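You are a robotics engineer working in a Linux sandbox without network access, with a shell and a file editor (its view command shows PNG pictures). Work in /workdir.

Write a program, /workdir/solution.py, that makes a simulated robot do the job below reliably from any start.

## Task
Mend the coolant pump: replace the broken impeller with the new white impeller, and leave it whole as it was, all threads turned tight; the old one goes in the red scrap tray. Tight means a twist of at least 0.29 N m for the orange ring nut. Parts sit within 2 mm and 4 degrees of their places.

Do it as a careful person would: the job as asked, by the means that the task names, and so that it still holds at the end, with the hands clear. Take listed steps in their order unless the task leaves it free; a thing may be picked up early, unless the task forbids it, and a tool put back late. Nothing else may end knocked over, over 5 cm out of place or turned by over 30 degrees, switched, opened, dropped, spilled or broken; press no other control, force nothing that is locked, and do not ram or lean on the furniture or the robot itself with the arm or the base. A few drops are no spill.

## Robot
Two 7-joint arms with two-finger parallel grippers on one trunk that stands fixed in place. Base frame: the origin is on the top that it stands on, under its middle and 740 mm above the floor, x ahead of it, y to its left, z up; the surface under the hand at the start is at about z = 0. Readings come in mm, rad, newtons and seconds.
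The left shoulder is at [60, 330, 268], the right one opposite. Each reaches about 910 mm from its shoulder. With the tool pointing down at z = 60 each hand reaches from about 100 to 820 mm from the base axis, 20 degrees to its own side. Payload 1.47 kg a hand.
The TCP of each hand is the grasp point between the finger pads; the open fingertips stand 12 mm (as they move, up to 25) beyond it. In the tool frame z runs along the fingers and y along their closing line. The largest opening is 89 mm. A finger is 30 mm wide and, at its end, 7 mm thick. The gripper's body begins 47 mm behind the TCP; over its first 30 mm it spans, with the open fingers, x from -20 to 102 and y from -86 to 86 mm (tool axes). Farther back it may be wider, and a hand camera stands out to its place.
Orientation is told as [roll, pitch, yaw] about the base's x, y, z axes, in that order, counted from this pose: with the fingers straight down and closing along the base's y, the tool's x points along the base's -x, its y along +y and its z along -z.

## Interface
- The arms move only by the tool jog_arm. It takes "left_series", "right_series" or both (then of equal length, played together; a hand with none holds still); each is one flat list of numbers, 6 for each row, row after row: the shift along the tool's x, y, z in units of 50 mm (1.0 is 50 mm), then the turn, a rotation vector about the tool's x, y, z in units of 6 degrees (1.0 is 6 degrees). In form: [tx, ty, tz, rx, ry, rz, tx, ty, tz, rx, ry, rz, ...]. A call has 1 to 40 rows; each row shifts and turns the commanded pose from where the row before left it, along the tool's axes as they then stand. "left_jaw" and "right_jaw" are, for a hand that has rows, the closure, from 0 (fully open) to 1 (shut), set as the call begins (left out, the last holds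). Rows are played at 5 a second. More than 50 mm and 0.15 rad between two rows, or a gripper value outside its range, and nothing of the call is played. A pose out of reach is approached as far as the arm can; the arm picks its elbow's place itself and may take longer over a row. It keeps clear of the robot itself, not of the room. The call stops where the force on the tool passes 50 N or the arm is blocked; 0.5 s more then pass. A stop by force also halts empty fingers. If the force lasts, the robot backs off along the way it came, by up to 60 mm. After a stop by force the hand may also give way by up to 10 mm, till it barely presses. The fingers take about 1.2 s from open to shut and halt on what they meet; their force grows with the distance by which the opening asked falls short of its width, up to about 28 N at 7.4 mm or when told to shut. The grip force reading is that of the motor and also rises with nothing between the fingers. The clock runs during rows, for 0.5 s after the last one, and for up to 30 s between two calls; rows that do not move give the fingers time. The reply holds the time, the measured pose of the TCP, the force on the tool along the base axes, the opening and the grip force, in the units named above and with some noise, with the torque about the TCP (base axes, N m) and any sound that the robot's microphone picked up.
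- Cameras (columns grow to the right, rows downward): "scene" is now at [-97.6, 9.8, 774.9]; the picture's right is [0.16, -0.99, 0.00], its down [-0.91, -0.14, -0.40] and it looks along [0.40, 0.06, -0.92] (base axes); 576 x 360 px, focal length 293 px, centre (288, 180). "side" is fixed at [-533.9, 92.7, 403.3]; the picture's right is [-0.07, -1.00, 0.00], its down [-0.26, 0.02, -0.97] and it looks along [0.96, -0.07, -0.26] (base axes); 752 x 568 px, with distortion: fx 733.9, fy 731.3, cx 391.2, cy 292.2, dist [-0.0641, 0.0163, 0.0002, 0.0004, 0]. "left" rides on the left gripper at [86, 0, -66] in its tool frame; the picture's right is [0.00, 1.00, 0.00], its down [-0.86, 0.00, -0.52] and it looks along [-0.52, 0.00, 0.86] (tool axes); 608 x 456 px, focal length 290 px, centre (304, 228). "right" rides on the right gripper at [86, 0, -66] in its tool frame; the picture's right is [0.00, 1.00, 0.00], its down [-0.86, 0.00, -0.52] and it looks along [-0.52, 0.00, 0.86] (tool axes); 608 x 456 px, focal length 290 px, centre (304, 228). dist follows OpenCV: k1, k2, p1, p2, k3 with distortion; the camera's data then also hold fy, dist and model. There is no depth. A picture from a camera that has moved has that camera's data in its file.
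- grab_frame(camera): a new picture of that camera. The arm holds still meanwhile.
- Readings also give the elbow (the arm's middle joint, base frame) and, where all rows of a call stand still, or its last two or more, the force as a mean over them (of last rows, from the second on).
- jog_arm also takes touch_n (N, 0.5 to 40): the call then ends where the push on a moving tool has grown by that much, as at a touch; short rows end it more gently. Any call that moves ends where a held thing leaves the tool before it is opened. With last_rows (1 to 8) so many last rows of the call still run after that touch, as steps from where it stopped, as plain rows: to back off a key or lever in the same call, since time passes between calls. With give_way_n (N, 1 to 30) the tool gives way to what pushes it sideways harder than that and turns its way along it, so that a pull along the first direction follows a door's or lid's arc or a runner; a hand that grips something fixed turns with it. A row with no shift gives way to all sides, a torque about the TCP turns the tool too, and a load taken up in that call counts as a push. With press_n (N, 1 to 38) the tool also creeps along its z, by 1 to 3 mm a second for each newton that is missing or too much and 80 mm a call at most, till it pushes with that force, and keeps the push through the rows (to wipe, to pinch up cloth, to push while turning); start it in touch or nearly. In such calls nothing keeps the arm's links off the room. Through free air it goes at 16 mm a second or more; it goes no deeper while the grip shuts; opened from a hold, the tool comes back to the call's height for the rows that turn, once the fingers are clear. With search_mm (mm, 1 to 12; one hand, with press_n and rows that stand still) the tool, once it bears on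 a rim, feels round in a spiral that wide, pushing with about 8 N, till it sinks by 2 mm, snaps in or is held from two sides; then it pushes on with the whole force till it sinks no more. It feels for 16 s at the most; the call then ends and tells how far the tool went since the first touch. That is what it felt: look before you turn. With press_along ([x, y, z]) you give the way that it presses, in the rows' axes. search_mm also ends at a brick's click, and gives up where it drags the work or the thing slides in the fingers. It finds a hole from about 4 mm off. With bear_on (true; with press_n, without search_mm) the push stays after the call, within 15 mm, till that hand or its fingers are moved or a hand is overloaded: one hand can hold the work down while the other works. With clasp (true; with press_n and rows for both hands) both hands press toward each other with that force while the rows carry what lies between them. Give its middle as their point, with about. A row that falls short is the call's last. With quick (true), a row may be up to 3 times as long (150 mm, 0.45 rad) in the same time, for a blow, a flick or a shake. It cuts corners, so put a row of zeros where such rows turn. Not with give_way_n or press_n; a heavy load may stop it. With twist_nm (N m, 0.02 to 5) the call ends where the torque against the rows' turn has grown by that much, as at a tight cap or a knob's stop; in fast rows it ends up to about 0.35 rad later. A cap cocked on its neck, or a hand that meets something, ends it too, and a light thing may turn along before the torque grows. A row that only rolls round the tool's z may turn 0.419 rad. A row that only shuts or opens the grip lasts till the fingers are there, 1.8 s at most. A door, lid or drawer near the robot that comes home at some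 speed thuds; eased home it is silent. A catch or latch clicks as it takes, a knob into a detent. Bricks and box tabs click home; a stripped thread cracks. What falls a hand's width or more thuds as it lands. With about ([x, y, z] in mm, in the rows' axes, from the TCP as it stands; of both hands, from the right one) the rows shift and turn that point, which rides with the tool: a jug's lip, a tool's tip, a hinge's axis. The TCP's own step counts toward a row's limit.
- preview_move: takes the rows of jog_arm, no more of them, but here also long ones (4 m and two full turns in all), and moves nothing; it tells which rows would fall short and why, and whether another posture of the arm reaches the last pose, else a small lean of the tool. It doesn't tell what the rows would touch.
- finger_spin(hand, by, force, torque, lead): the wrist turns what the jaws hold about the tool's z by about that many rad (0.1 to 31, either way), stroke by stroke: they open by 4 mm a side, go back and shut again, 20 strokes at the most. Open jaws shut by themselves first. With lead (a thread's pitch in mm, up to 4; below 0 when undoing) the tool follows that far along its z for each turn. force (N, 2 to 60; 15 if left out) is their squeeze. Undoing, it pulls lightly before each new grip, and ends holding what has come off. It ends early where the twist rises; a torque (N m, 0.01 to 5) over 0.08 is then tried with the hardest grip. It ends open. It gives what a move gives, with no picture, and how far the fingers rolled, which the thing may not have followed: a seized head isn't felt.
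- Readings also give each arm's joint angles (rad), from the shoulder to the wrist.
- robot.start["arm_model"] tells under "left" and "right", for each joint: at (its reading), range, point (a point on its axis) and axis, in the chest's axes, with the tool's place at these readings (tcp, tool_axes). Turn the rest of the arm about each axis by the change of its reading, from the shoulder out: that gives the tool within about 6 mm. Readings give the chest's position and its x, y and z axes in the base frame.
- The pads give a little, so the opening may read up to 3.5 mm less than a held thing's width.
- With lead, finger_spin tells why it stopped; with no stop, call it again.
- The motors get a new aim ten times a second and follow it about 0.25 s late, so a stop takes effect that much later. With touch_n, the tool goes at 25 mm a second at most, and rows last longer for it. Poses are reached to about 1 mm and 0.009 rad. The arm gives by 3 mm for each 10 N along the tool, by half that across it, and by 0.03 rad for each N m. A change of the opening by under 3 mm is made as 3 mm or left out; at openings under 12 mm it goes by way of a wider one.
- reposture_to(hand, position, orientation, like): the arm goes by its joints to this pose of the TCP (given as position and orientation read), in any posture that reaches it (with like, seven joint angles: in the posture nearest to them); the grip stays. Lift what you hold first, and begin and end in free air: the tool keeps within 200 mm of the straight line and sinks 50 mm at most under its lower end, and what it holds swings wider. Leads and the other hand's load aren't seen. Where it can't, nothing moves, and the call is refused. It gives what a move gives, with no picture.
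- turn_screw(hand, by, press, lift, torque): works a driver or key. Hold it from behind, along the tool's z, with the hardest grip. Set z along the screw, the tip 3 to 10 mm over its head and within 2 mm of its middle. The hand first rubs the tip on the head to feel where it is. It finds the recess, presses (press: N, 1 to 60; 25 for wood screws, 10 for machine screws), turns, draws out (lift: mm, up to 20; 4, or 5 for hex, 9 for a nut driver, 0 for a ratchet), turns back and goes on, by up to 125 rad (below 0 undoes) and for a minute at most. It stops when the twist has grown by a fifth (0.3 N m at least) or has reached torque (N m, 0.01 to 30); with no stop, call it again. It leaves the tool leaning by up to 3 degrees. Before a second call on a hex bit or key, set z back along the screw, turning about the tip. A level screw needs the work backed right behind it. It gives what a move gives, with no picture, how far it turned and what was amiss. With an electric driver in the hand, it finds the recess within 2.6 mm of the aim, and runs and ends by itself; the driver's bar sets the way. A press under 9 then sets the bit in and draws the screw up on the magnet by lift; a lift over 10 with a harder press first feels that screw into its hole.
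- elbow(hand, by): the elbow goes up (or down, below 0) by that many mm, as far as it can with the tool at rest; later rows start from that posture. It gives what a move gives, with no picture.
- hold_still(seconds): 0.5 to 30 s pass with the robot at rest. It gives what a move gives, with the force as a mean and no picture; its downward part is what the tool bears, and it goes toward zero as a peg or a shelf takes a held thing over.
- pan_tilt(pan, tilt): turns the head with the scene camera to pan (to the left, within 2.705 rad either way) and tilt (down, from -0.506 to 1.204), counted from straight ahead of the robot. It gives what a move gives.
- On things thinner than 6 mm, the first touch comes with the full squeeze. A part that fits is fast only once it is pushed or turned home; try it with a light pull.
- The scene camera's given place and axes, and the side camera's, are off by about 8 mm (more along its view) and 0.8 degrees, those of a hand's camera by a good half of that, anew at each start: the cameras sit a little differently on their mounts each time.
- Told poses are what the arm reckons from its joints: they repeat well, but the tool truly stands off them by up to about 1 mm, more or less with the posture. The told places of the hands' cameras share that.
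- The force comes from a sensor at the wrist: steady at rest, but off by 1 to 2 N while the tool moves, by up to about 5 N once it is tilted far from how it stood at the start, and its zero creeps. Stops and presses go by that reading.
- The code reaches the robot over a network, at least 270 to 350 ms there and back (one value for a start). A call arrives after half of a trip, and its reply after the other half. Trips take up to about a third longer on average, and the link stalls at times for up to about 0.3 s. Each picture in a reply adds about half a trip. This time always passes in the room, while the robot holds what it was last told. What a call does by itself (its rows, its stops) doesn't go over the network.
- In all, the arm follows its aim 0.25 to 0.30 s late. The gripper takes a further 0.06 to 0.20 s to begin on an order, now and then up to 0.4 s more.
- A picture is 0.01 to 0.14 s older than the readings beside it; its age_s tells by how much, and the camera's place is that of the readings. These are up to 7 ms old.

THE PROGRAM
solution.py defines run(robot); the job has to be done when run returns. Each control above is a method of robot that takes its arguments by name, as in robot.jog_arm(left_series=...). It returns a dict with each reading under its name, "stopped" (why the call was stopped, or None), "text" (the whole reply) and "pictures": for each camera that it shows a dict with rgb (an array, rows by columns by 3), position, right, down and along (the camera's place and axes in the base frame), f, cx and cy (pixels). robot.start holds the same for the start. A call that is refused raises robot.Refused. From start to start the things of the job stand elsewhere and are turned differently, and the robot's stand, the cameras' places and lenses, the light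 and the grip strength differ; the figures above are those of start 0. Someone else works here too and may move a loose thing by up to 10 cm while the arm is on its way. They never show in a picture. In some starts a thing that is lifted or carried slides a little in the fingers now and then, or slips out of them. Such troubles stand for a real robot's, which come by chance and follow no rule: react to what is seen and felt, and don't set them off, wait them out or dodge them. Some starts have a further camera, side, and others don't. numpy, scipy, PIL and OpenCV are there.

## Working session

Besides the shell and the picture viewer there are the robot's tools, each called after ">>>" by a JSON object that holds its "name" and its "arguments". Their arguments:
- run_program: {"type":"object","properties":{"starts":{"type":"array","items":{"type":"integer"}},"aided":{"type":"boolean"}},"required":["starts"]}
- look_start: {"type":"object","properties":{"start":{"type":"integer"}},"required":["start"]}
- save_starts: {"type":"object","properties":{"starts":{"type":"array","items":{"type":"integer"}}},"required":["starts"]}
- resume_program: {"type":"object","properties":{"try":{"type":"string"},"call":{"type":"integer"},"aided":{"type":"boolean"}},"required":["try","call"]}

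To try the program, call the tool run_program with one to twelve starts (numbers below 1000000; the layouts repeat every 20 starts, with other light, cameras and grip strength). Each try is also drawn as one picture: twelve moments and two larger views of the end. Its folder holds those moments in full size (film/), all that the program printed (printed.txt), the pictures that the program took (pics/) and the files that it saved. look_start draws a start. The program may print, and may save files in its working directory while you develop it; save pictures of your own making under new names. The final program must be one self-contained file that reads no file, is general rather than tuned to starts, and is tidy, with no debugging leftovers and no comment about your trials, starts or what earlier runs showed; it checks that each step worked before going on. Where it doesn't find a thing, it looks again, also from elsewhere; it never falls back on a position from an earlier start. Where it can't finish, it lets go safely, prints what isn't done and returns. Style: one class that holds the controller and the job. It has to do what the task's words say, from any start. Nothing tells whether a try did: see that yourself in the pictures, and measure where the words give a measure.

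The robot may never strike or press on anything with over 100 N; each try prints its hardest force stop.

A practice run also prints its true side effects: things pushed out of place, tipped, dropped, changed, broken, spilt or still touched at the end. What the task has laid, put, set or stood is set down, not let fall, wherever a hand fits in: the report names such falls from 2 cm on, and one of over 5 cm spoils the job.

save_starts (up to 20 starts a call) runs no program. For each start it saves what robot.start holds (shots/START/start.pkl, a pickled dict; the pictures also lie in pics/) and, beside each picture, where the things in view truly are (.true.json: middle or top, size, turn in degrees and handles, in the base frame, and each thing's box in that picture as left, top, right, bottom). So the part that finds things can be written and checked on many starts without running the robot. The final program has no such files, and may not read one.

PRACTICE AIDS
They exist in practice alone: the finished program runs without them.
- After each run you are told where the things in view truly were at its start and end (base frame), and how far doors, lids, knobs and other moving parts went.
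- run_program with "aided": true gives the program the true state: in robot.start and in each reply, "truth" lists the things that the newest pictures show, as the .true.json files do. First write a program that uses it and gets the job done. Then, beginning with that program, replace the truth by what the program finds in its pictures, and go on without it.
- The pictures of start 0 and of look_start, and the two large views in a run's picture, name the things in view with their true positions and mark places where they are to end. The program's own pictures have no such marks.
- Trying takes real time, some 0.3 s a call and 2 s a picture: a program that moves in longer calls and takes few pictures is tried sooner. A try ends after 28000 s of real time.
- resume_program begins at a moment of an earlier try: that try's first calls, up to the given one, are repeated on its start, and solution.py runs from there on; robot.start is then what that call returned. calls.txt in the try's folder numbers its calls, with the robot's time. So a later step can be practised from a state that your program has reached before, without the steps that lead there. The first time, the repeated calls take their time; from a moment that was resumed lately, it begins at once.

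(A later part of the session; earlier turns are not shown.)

View /tmp/m0.png

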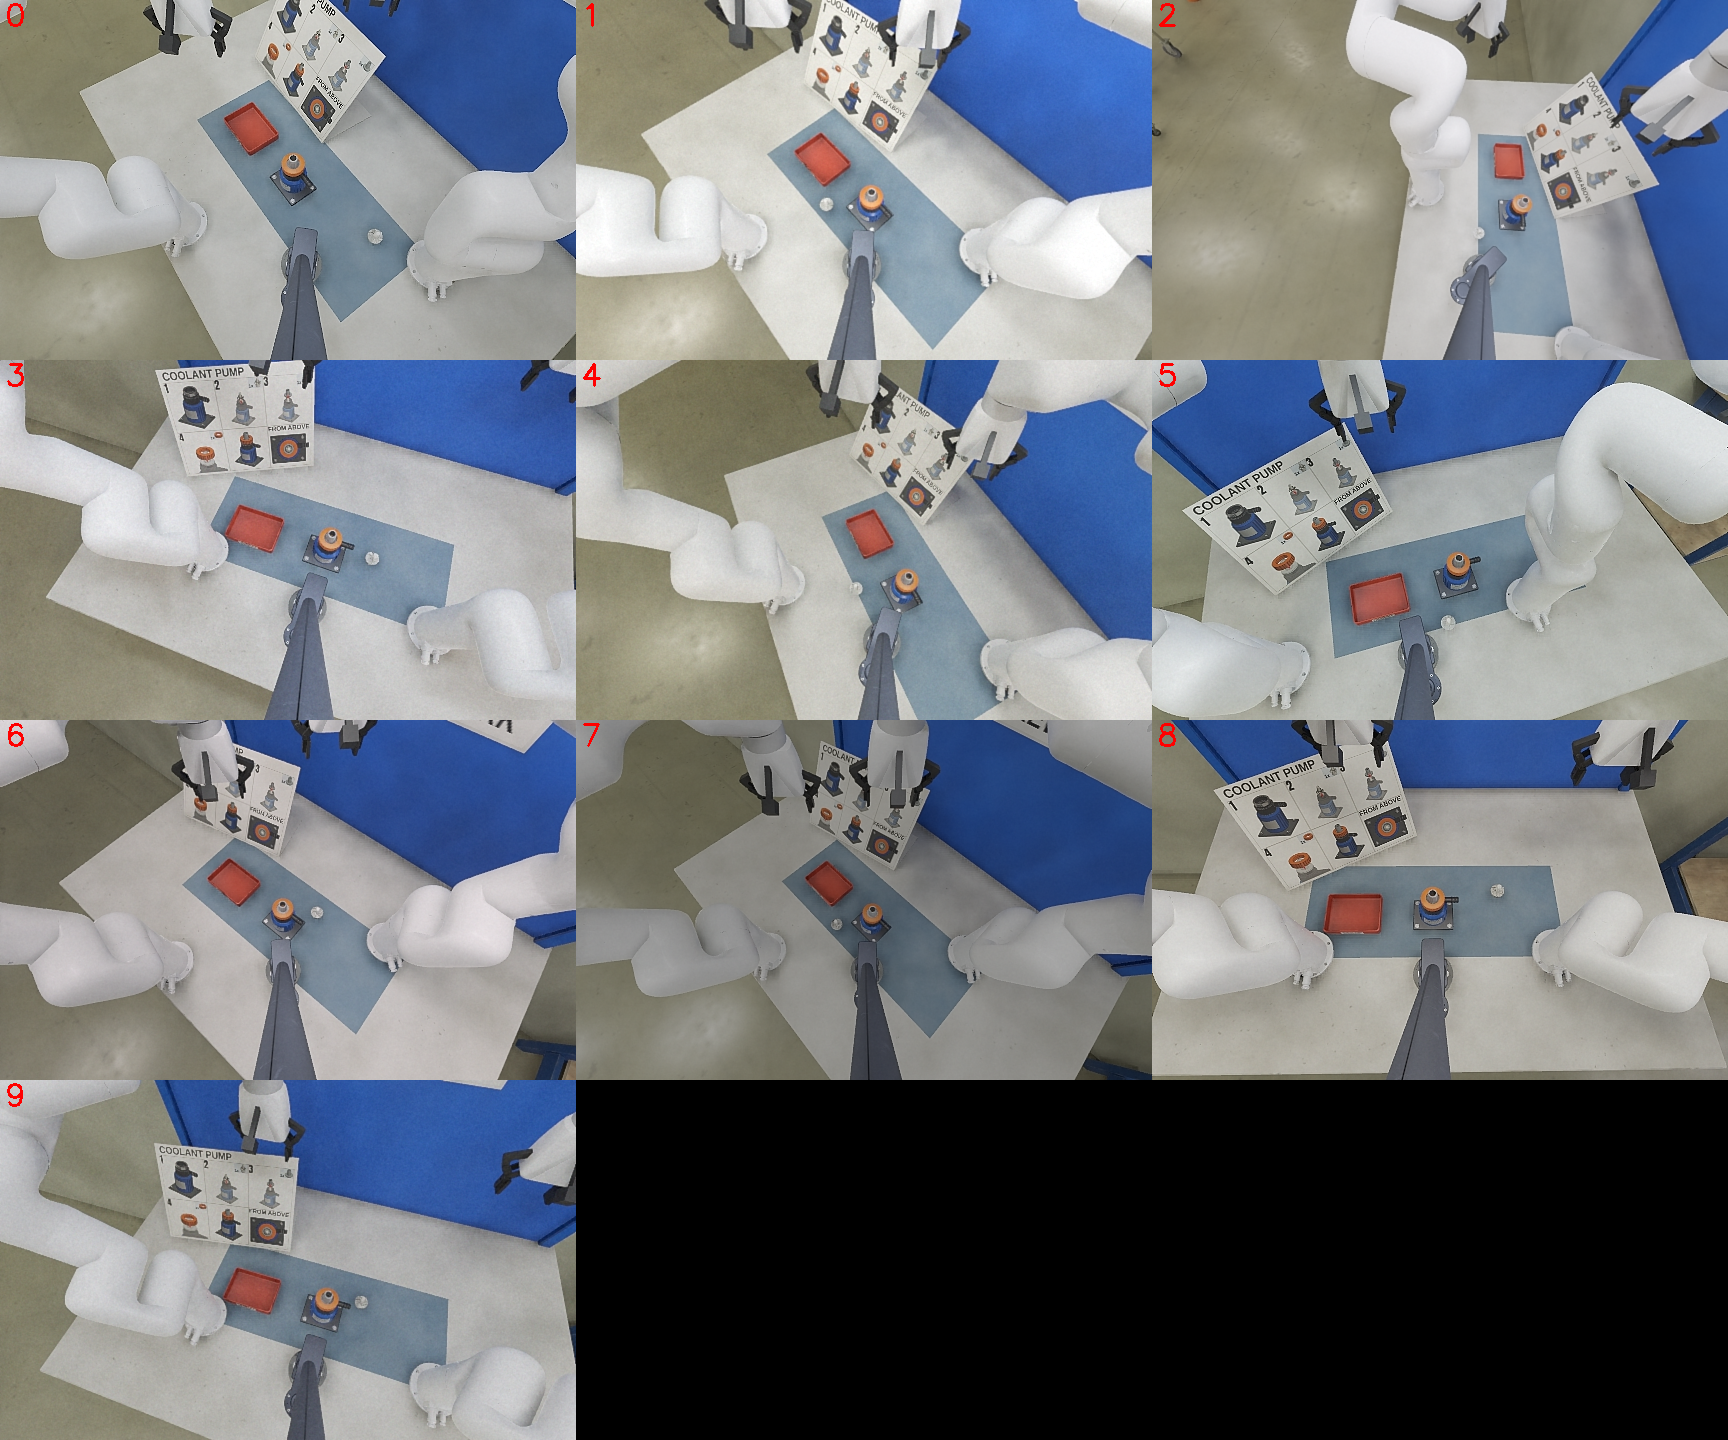

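View /tmp/m1.png

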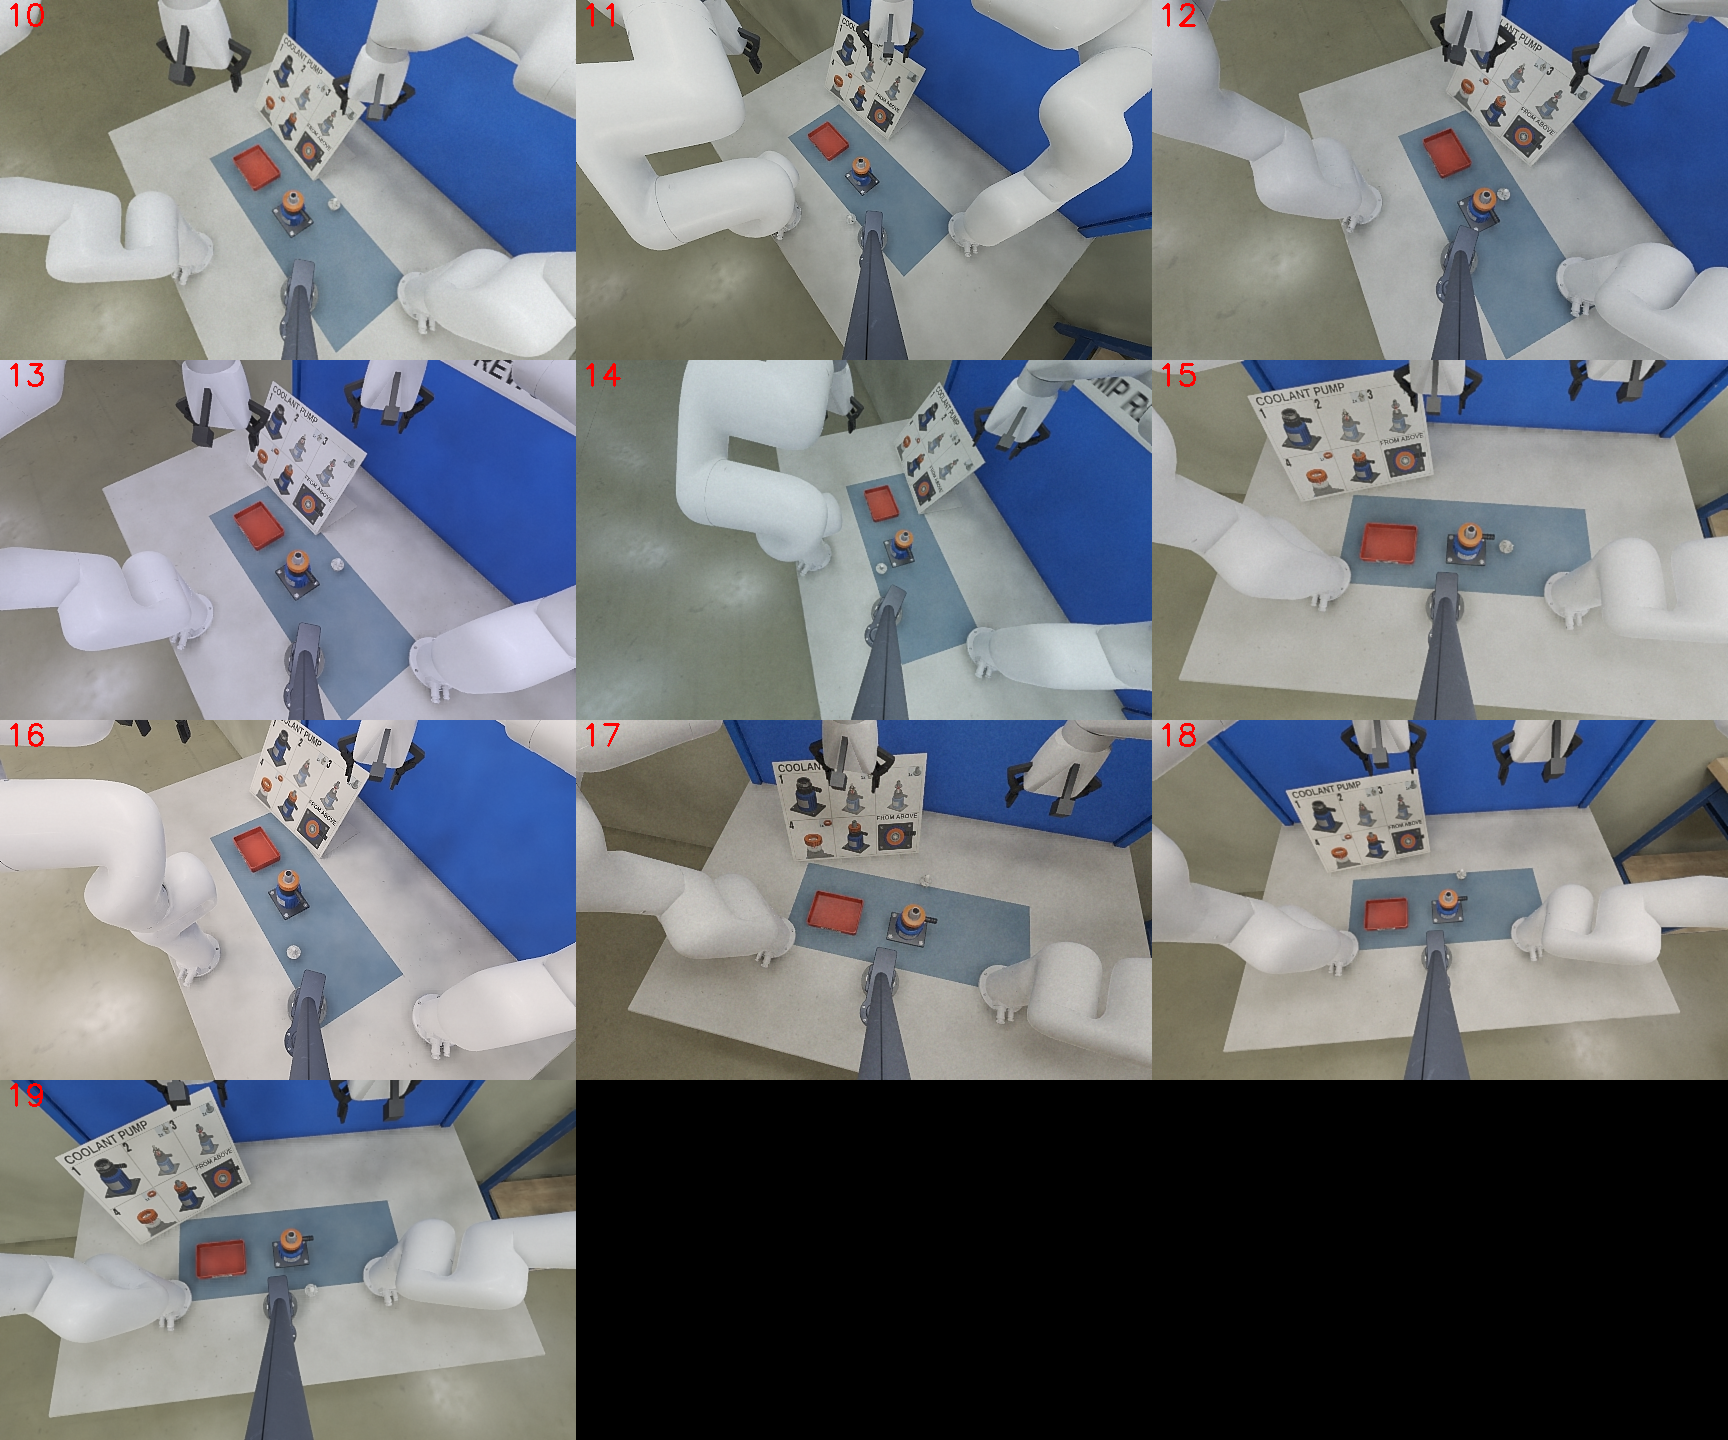

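```bash
cd /workdir; python3 -c "
import pickle,numpy as np,json,glob,cv2
for cam,nm in (('side','s'),):
    ims=[]
    for i in (3,5,8,9,15,19):
        s=pickle.load(open(f'shots/{i}/start.pkl','rb'))
        print(s['pictures'][cam]['rgb'].shape, s['pictures'][cam]['position'])
        ims.append(cv2.putText(cv2.resize(s['pictures'][cam]['rgb'][:,:,::-1].copy(),(752,568)),str(i),(5,25),0,1,(0,0,255),2))
    cv2.imwrite(f'/tmp/{nm}.png',np.vstack([np.hstack(ims[r*2:r*2+2]) for r in range(3)]))
"
```

```text
(568, 752, 3) [ 252.6 -867.9  438.2]
(568, 752, 3) [  398.1 -1100.1   544.8]
(568, 752, 3) [ 166.7 -776.6  501.2]
(568, 752, 3) [ 482.3 -789.5  415.9]
(568, 752, 3) [ 353.2 -754.9  483.1]
(568, 752, 3) [ 380.5 -701.   447.7]
```

View /tmp/s.png

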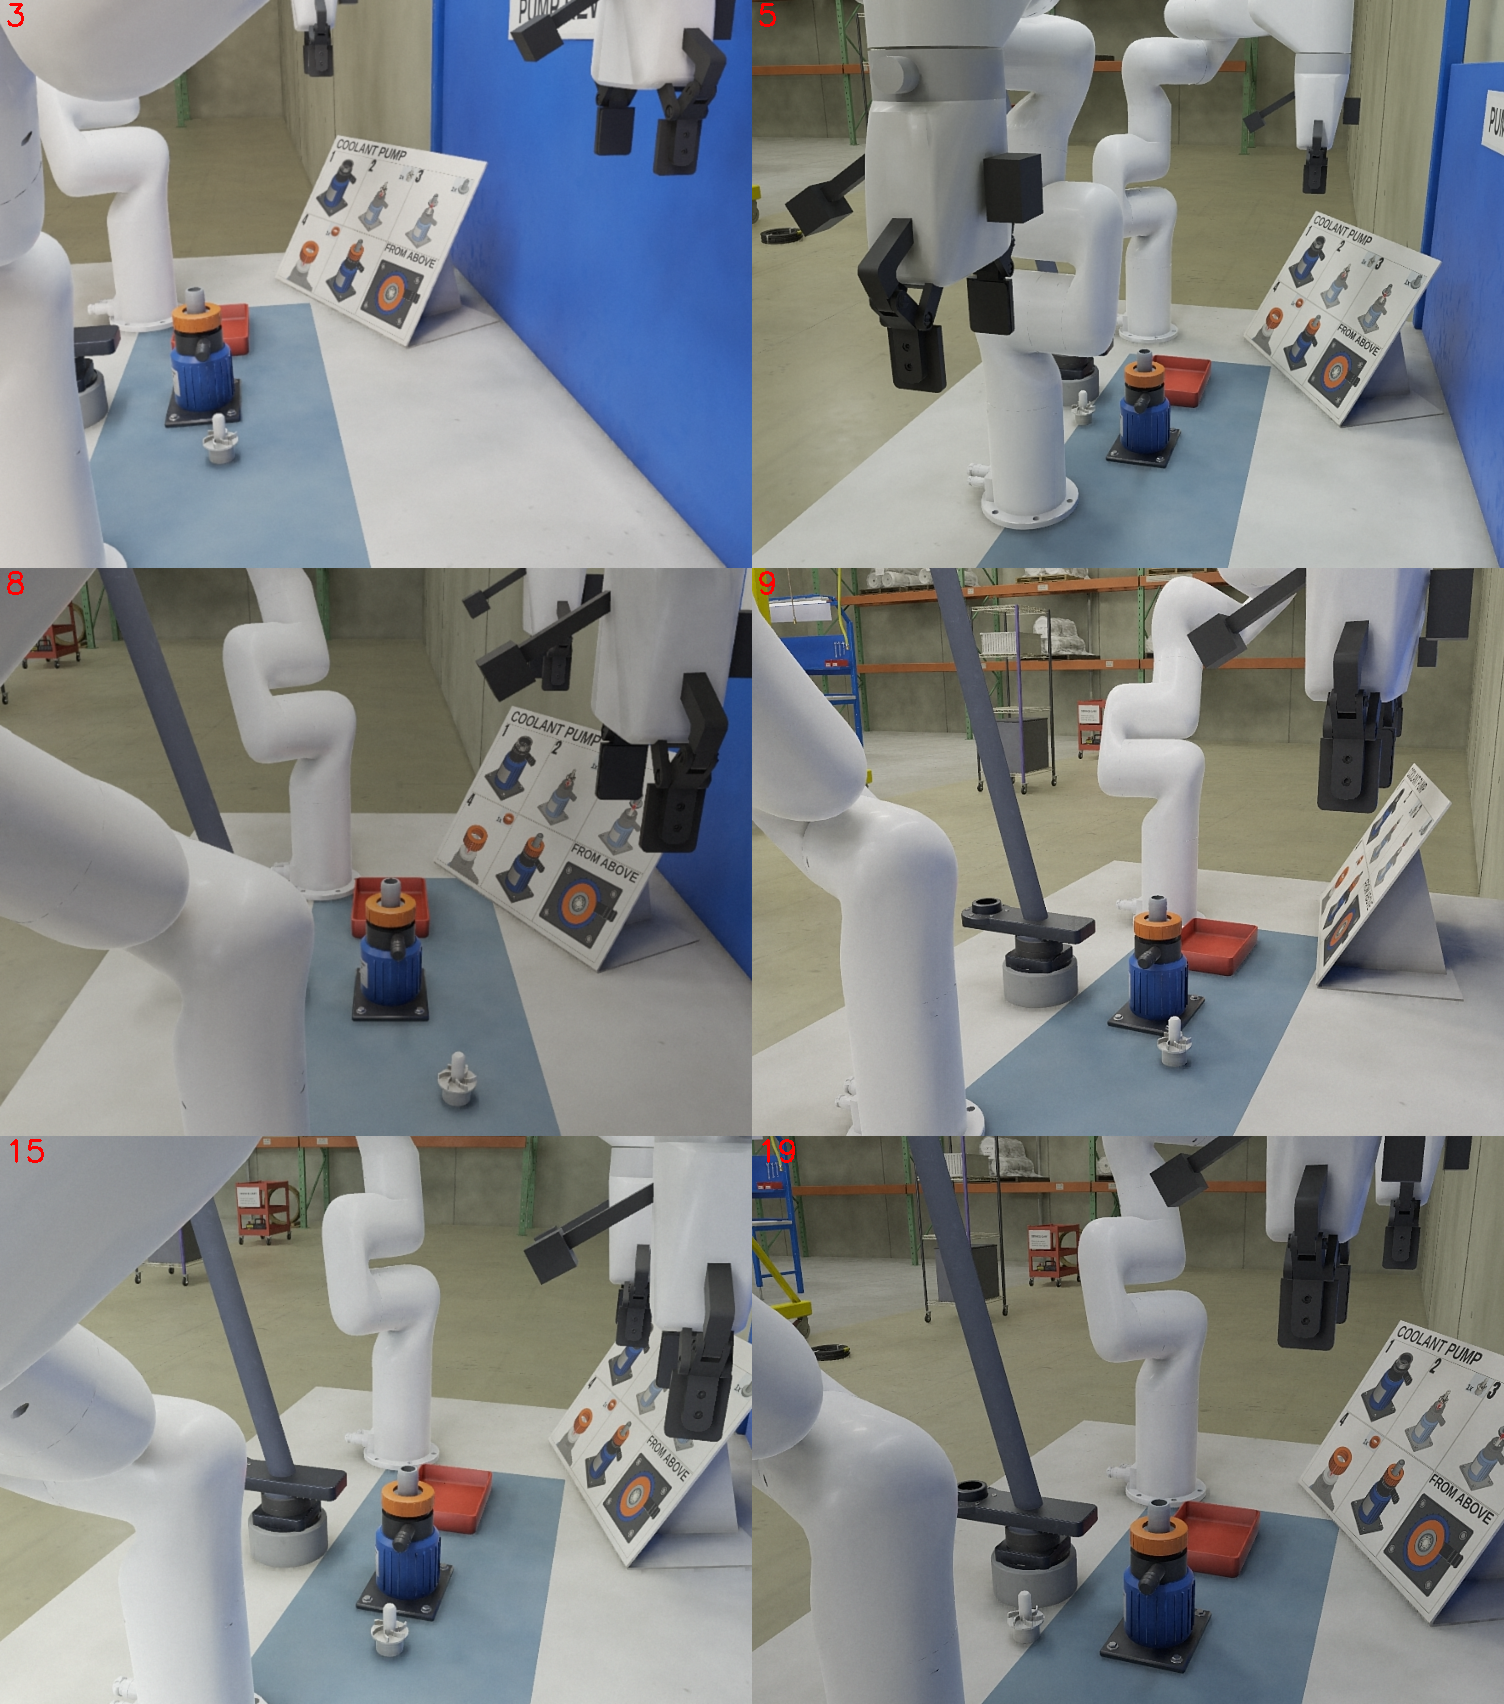

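```bash
mkdir -p /workdir/dev; cd /workdir; cat > dev/lib.py <<'EOF'
import numpy as np, cv2, pickle
from scipy.spatial.transform import Rotation as Rot
R0=np.diag([-1.,1.,-1.])
def rot(yaw,pitch=0,roll=0): return Rot.from_euler('xyz',[roll,pitch,yaw],degrees=True).as_matrix()@R0
class B:
    def __init__(s,robot):
        s.r=robot; s.last=robot.start; s.n=0
    def pose(s,h):
        return np.array(s.last[h+'_position']),Rot.from_euler('xyz',s.last[h+'_orientation']).as_matrix()@R0
    def show(s,h,tag=''):
        l=s.last
        print(tag,'t',l['time'],'p',l[h+'_position'],'o',l[h+'_orientation'],'F',l[h+'_contact_force'],'T',l[h+'_torque'],'w',l[h+'_grip_width'],l[h+'_grip_force'],'q',l[h+'_joint angles'],'stop',l['stopped'],list(l.get('pictures',{})))
        ex=[x for x in l['text'].split('\n') if not x.startswith(('time','left_','right_','chest','head'))]
        if ex: print('     ',ex)
    def rows(s,p,R,p1,R1,step=30,ang=0.12,turn=None):
        rv=Rot.from_matrix(R1@R.T).as_rotvec()
        n=int(max(1,np.ceil(np.linalg.norm(p1-p)/step),np.ceil(np.linalg.norm(rv)/ang)))
        out=[];Rc=R
        for i in range(n):
            out+=list(Rc.T@((p1-p)/n)/50)+list(Rc.T@(rv/n)/np.radians(6))
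            Rc=Rot.from_rotvec(rv/n).as_matrix()@Rc
        return [float(x) for x in out]
    def go(s,h,p1,R1=None,step=30,ang=0.12,jaw=None,hold=0,tag='go',**kw):
        p,R=s.pose(h); p1=np.array(p1,float)
        if R1 is None: R1=R
        rows=s.rows(p,R,p1,R1,step,ang)+[0.]*6*hold
        while rows:
            a={h+'_series':rows[:240]}; rows=rows[240:]
            if jaw is not None: a[h+'_jaw']=jaw
            s.last=s.r.jog_arm(**a,**kw); 
            if s.last['stopped']: break
        s.show(h,tag)
        return s.last
    def jaw(s,h,j,n=1):
        s.last=s.r.jog_arm(**{h+'_series':[0.]*6*n,h+'_jaw':j}); s.show(h,'jaw %.2f'%j)
    def call(s,name,h,**kw):
        s.last=getattr(s.r,name)(**kw); s.show(h,name)
    def pic(s,c,name):
        r=s.r.grab_frame(camera=c); p=r['pictures'][c]
        cv2.imwrite(name+'.png',p['rgb'][:,:,::-1])
        pickle.dump(r,open(name+'.pkl','wb'))
        return p
    def truth(s,name,r=None):
        t=(r or s.r.start)['truth']
        t=t['things'] if isinstance(t,dict) else t
        return [o for o in t if o['name']==name and 'centre' in o][0]
EOF
cat > dev/e1.py <<'EOF'
def run(robot):
    b=B(robot); h='right'
    print(robot.start['truth'])
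    print([x for x in dir(robot) if not x.startswith('_')])
    b.go('left',[330,480,340])
    b.go(h,[480,60,345],rot(-49))
    print(b.last['text']); print(b.last.keys())
    b.go(h,[490,170,290],rot(-49)); b.pic(h,'leaf0')
    b.go(h,[580,220,240],rot(-49)); b.pic(h,'leaf1')
    b.go(h,[500,150,240],rot(-49)); b.pic(h,'leaf2')
    b.go(h,[420,80,240],rot(-49)); b.pic(h,'leaf3')
    b.go(h,[530,230,130],rot(-49)); b.pic(h,'leaf4')
    b.go(h,[450,160,130],rot(-49)); b.pic(h,'leaf5')
    b.go(h,[450,160,250],rot(-49))
    b.go(h,[226,57,250],rot(-150)); b.pic(h,'pump0')
    b.go(h,[226,57,190],rot(-150)); b.pic(h,'pump1')
    b.go(h,[226,57,250],rot(-150))
    b.go(h,[103,-179,200],rot(-150)); b.pic(h,'imp0')
    b.go(h,[103,-179,90],rot(-150)); b.pic(h,'imp1')
    b.go(h,[103,-179,45],rot(-150)); b.pic(h,'imp2')
EOF
cat dev/lib.py dev/e1.py > solution.py
```

```text
(no output)
```

>>> {"name": "run_program", "arguments": {"starts": [0], "aided": true}}

```text
start 0: the program ran to its end; ended at 37 s after 26 calls; force stops 0; side effects: pressed on rework bench with the arm or base; picture: runs/002_start0/film.png
truly, at the start (base frame, mm): white impeller middle [103.0, -179.0, 27.0], turned -156.0 degrees; grey inlet cover middle [226.0, 57.0, 135.0], turned -135.0 degrees; orange ring nut middle [226.0, 57.0, 120.0], turned -135.0 degrees; red scrap tray top [382.0, 212.0, 4.0], turned -135.0 degrees; leaflet middle [591.0, 56.0, 133.0], turned -139.0 degrees; red scrap tray middle [382.0, 212.0, 15.0], turned -135.0 degrees
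truly, at the end (base frame, mm): white impeller middle [103.0, -179.0, 27.0], turned -156.0 degrees; grey inlet cover middle [226.0, 57.0, 135.0], turned -135.0 degrees; orange ring nut middle [226.0, 57.0, 120.0], turned -135.0 degrees; red scrap tray top [382.0, 212.0, 4.0], turned -135.0 degrees; red scrap tray middle [382.0, 212.0, 15.0], turned -135.0 degrees
 t 20.1 p [449.9, 159.9, 248.5] o [-0.007, 0.0, -0.85] F [0.0, -0.6, -0.4] T [0.07, 0.01, 0.01] w 88.9 0.1 q [0.665, 0.586, 0.354, 1.204, -0.194, 1.389, -1.292] stop None []
      ["right joints allow a turn about the tool's z of: [4.538, -1.92]"]
go t 23.9 p [226.1, 58.0, 250.1] o [0.0, 0.007, -2.62] F [0.3, 0.0, -0.3] T [-0.01, 0.05, 0.0] w 88.9 0.0 q [0.768, -0.188, 0.374, 2.166, 0.072, 1.147, 0.586] stop None []
      ["right joints allow a turn about the tool's z of: [2.443, -3.665]"]
go t 25.8 p [226.0, 56.9, 190.1] o [0.0, -0.007, -2.618] F [0.1, -0.2, -0.1] T [0.02, 0.02, 0.0] w 88.9 0.1 q [0.764, -0.122, 0.389, 2.279, 0.061, 0.981, 0.593] stop None []
      ["right joints allow a turn about the tool's z of: [2.443, -3.665]"]
go t 27.5 p [225.4, 56.8, 249.8] o [0.002, 0.002, -2.618] F [0.2, 0.1, -0.1] T [0.0, 0.03, 0.0] w 88.9 0.0 q [0.761, -0.192, 0.38, 2.168, 0.075, 1.152, 0.581] stop None []
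      ["right joints allow a turn about the tool's z of: [3.142, -3.665]"]
go t 30.4 p [103.2, -178.8, 199.0] o [0.0, 0.004, -2.618] F [0.0, 0.0, 0.4] T [0.0, 0.02, 0.0] w 88.9 0.0 q [0.981, -1.328, 0.234, 2.946, 0.225, 1.515, 0.501] stop None []
      ["right joints allow a turn about the tool's z of: [0.524, -2.094]"]
go t 33.5 p [105.5, -174.7, 206.5] o [-0.021, 0.01, -2.627] F [-0.3, -0.2, 0.4] T [0.02, -0.02, -0.01] w 88.9 0.1 q [1.574, -1.318, -0.216, 2.929, -0.208, 1.503, 1.016] stop stopped in row 2 (right hand): the arm was blocked (forearm on something outside); the commanded pose is now the measured one []
      ["right joints allow a turn about the tool's z of: [1.745, -1.92]", 'the right forearm leant on something, up to 317 N', 'hardest press of base, trunk or arm so far: 316 N', 'stops so far: 1', 'stopped in row 2 (right hand): the arm was blocked (forearm on something outside); the commanded pose is now the measured one']
go t 36.5 p [112.5, -182.7, 126.5] o [0.014, -0.002, -2.644] F [-0.5, -0.3, 0.3] T [0.06, -0.03, 0.02] w 88.9 0.1 q [1.527, -1.332, -0.351, 3.143, -0.356, 1.344, 1.031] stop stopped in row 4 (right hand): the arm was blocked (forearm on something outside); the commanded pose is now the measured one []
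      ["right joints allow a turn about the tool's z of: [1.92, -3.316]", 'the right forearm leant on something, up to 392 N', 'hardest press of base, trunk or arm so far: 391 N', 'stops so far: 2', 'stopped in row 4 (right hand): the arm was blocked (forearm on something outside); the commanded pose is now the measured one']
```

```bash
cd /workdir/runs/002_start0; ls . film pics; head -c 6000 printed.txt; cat calls.txt | cut -c1-200
```

```text
.:
calls.txt
film
film.png
imp0.pkl
imp0.png
imp1.pkl
imp1.png
imp2.pkl
imp2.png
leaf0.pkl
leaf0.png
leaf1.pkl
leaf1.png
leaf2.pkl
leaf2.png
leaf3.pkl
leaf3.png
leaf4.pkl
leaf4.png
leaf5.pkl
leaf5.png
pics
printed.txt
pump0.pkl
pump0.png
pump1.pkl
pump1.png
solution.py

film:
00_0s.png
01_7s.png
02_7s.png
03_13s.png
04_18s.png
05_18s.png
06_24s.png
07_24s.png
08_30s.png
09_37s.png
10_37s.png
11_37s.png

pics:
000_left.json
000_left.png
000_right.json
000_right.png
000_scene.json
000_scene.png
000_side.json
000_side.png
005_right.json
005_right.png
007_right.json
007_right.png
009_right.json
009_right.png
012_right.json
012_right.png
014_right.json
014_right.png
017_right.json
017_right.png
021_right.json
021_right.png
023_right.json
023_right.png
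027_right.json
027_right.png
029_right.json
029_right.png
032_right.json
032_right.png
[{'name': 'white impeller', 'centre': [103.0, -179.0, 27.0], 'size': [38.0, 38.0, 53.0], 'yaw': -156.0, 'tilt': 0, 'foot_top_z': [0.0, 53.0]}, {'name': 'grey inlet cover', 'centre': [226.0, 57.0, 135.0], 'size': [49.0, 49.0, 41.0], 'yaw': -135.0, 'tilt': 0, 'foot_top_z': [114.0, 155.0]}, {'name': 'orange ring nut', 'centre': [226.0, 57.0, 120.0], 'size': [58.0, 58.0, 18.0], 'yaw': -135.0, 'tilt': 0, 'foot_top_z': [111.0, 129.0]}, {'name': 'red scrap tray', 'top': [382.0, 212.0, 4.0], 'size': [140.0, 100.0], 'yaw': -135.0}, {'name': 'leaflet', 'centre': [591.0, 56.0, 133.0], 'size': [420.0, 193.0, 265.0], 'yaw': -139.0, 'tilt': 0, 'foot_top_z': [0.0, 265.0]}, {'name': 'red scrap tray', 'centre': [382.0, 212.0, 15.0], 'size': [150.0, 110.0, 30.0], 'yaw': -135.0, 'tilt': 0, 'foot_top_z': [0.0, 30.0]}]
['Refused', 'start']
go t 2.3 p [329.9, 480.2, 339.7] o [0.0, -0.002, 0.0] F [0.2, 0.0, -0.3] T [0.0, 0.03, 0.0] w 88.9 0.2 q [0.88, -1.059, -0.756, 2.18, -0.665, 1.812, -2.882] stop None []
      ["left joints allow a turn about the tool's z of: [0.873, -6.283]"]
go t 4.8 p [479.4, 59.4, 344.5] o [-0.004, -0.003, -0.855] F [0.1, 0.1, -0.1] T [-0.02, 0.03, 0.0] w 88.9 0.0 q [0.377, 0.401, 0.518, 1.23, -0.197, 1.562, -1.422] stop None []
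      ["right joints allow a turn about the tool's z of: [4.538, -1.745]"]
time: 4.8
left_position: [330.1, 479.7, 339.7]
left_orientation: [0.002, -0.002, -0.002]
left_contact_force: [-0.2, 0.1, -0.1]
left_torque: [-0.01, -0.03, 0.0]
left_grip_width: 88.9
left_grip_force: 0.1
left_joint angles: [0.88, -1.058, -0.756, 2.18, -0.665, 1.812, -2.882]
left_elbow: [-63.0, 535.0, 444.9]
right_position: [479.4, 59.4, 344.5]
right_orientation: [-0.004, -0.003, -0.855]
right_contact_force: [0.1, 0.1, -0.1]
right_torque: [-0.02, 0.03, 0.0]
right_grip_width: 88.9
right_grip_force: 0.0
right_joint angles: [0.377, 0.401, 0.518, 1.23, -0.197, 1.562, -1.422]
right_elbow: [196.2, -248.1, 520.0]
right joints allow a turn about the tool's z of: [4.538, -1.745]
chest position: [0.0, 0.1, 267.9]
chest axes: [[1.0, 0.0, 0.0], [0.0, 1.0, 0.0], [0.0, 0.0, 1.0]]
head pan, tilt: [0.155, 1.159]
dict_keys(['stopped', 'text', 'time', 'left_position', 'left_orientation', 'left_contact_force', 'left_torque', 'left_grip_width', 'left_grip_force', 'left_joint angles', 'left_elbow', 'right_position', 'right_orientation', 'right_contact_force', 'right_torque', 'right_grip_width', 'right_grip_force', 'right_joint angles', 'right_elbow', "right joints allow a turn about the tool's z of", 'chest position', 'chest axes', 'head pan, tilt', 'truth', 'pictures'])
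go t 6.8 p [490.4, 170.7, 290.2] o [0.005, 0.004, -0.857] F [-0.3, 0.2, -0.1] T [-0.03, -0.03, 0.0] w 88.9 0.1 q [0.682, 0.834, 0.468, 0.688, -0.342, 1.665, -1.311] stop None []
      ["right joints allow a turn about the tool's z of: [4.538, -1.745]"]
go t 8.3 p [500.9, 174.9, 284.3] o [0.005, 0.004, -0.857] F [-0.3, 0.2, -0.1] T [-0.02, -0.03, 0.0] w 88.9 0.1 q [0.763, 0.963, 0.372, 0.447, -0.305, 1.751, -1.361] stop None []
      ['right hand out of reach, approached as far as the arm can: row 1 (row 1: the arm is stretched; short by 16.0 mm and 0.0 rad)', "right joints allow a turn about the tool's z of: [4.538, -1.745]"]
go t 10.3 p [499.2, 150.1, 239.5] o [0.0, -0.004, -0.853] F [-0.1, 0.0, 0.0] T [-0.01, -0.01, 0.0] w 88.9 0.0 q [0.534, 0.731, 0.534, 1.042, -0.353, 1.45, -1.297] stop None []
      ["right joints allow a turn about the tool's z of: [4.538, -1.92]"]
go t 12.6 p [420.7, 79.6, 240.0] o [0.002, -0.004, -0.853] F [-0.2, 0.1, 0.0] T [-0.02, -0.03, 0.0] w 88.9 0.1 q [0.311, 0.295, 0.62, 1.693, -0.185, 1.211, -1.312] stop None []
      ["right joints allow a turn about the tool's z of: [4.538, -2.269]"]
go t 15.8 p [519.0, 216.1, 138.3] o [0.0, 0.005, -0.858] F [0.2, 0.0, 0.1] T [0.01, 0.04, 0.01] w 88.9 0.0 q [0.801, 1.164, 0.267, 0.501, -0.241, 1.491, -1.354] stop None []
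      ['right hand out of reach, approached as far as the arm can: row 8 (row 8: the arm is stretched; short by 20.0 mm and 0.0 rad)', "right joints allow a turn about the tool's z of: [4.538, -1.745]"]
go t 17.9 p [450.2, 159.6, 130.8] o [0.002, 0.001, -0.859] F [0.0, 0.0, 0.1] T [0.01, 0.01, 0.0] w 88.9 0.2 q [0.653, 0.642, 0.328, 1.457, -0.22, 1.075, -1.258] stop None []
      ["right joints allow a turn about the tool's z of: [4.712, -2.094]"]
go t 20.1 p [449.9, 159.9, 248.5] o [-0.007, 0.0, -0.85] F [0.0, -0.6, -0.4] T [0.07, 0.01, 0.01] w 88.9 0.1 q [0.665, 0.586, 0.354, 1.204, -0.194, 1.389, -1.292] stop None []
      ["right joints allow a turn about the tool's z of: [4.538, -1.92]"]
go t 23.9 p [226.1, 58.0, 250.1] o [0.0, 0.007, -2.62] F [0.3, 0.0, -0.3] T [-0.01, 0.05, 0.0] w 88.9 0.0 q [0.768, -0.188, 0.374, 2.166, 0.072, 1.147, 0.586] stop None []
      ["right joints allow a turn about the tool's z of: [2.443, -3.665]"]
go t 25.8 p [226.0, 56.9, 190.1] o [0.0, -0.007, -2.618] F [0.1, -0.2, -0.1] T [0.02, 0.02, 0.0] w 88.9 0.1 q [0.764, -0.122, 0.389, 2.279, 0.061, 0.981, 0.593] stop None []
      ["right joints allow a turn about the tool's z of: [2.443, -3.665]"]
go t 27.5 p [225.4, 56.8, 249.8] o [0.002, 0.002, -2.618] F [0.2, 0.1, -0.1] T [0.0, 0.03, 0.0] w 88.9 0.0 q [0.761, -0.192, 0.38, 2.168, 0.075, 1.152, 0.581] stop None []
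      ["right joints allow a turn about the tool's z of: [3.142, -3.665]"]
go t 30.4 p [103.2, -178.8, 199.0] o [0.0, 0.004, -2.618] F [0.0, 0.0, 0.4] T [0.0, 0.02, 0.0] w 88.9 0.0 q [0.981, -1.328, 0.234, 2.946, 0.225, 1.515, 0.501] stop None []
      ["right joints allow a turn about the tool's z of: [0.524, -2.094]"]
go t 33.5 p [105.5, -174.7, 206.5] o [-0.021, 0.01, -2.627] F [-0.3, -0.2, 0.4] T [0.02, -0.02, -0.01] w 88.9 0.1 q [1.574, -1.318, -0.216, 2.929, -0.208, 1.503, 1.016] stop stopped in row 2 (right hand): the arm was blocked (forearm on something outside); the commanded pose is now the measured one []
      ["right joints allow a turn about the tool's z of: [1.745, -1.92]", 'the right forearm leant o1 2.3 s jog_arm
2 4.8 s jog_arm
3 6.8 s jog_arm
4 7.1 s grab_frame
5 8.3 s jog_arm
6 8.7 s grab_frame
7 10.3 s jog_arm
8 10.6 s grab_frame
9 12.6 s jog_arm
10 12.9 s grab_frame
11 15.8 s jog_arm
12 16.1 s grab_frame
13 17.9 s jog_arm
14 18.2 s grab_frame
15 20.1 s jog_arm
16 23.9 s jog_arm
17 24.2 s grab_frame
18 25.8 s jog_arm
19 26.1 s grab_frame
20 27.5 s jog_arm
21 30.4 s jog_arm
22 30.6 s grab_frame
23 33.5 s jog_arm
24 33.7 s grab_frame
25 36.5 s jog_arm
26 36.8 s grab_frame
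```

View /workdir/runs/002_start0/film.png

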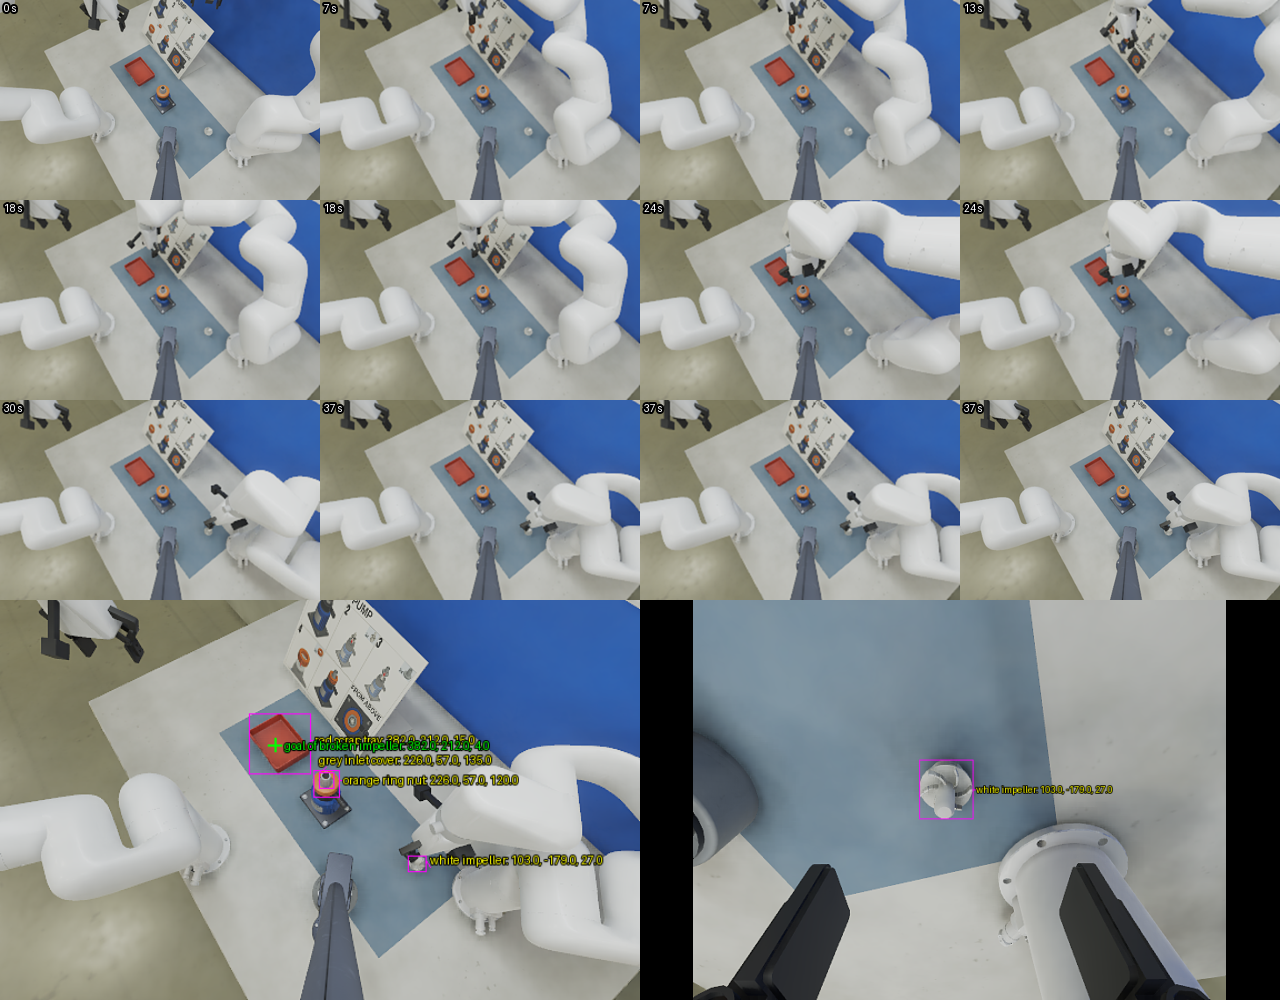

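```bash
cd /workdir/runs/002_start0; python3 -c "
import cv2,numpy as np
L=[cv2.imread(f'leaf{i}.png')[::-1,::-1] for i in range(6)]
cv2.imwrite('/tmp/a.png',np.vstack([np.hstack(L[:3]),np.hstack(L[3:])]))
L=[cv2.imread(f'{i}.png') for i in ('pump0','pump1','imp0','imp2')]
cv2.imwrite('/tmp/b.png',np.vstack([np.hstack(L[:2]),np.hstack(L[2:])]))
"
```

```text
(no output)
```

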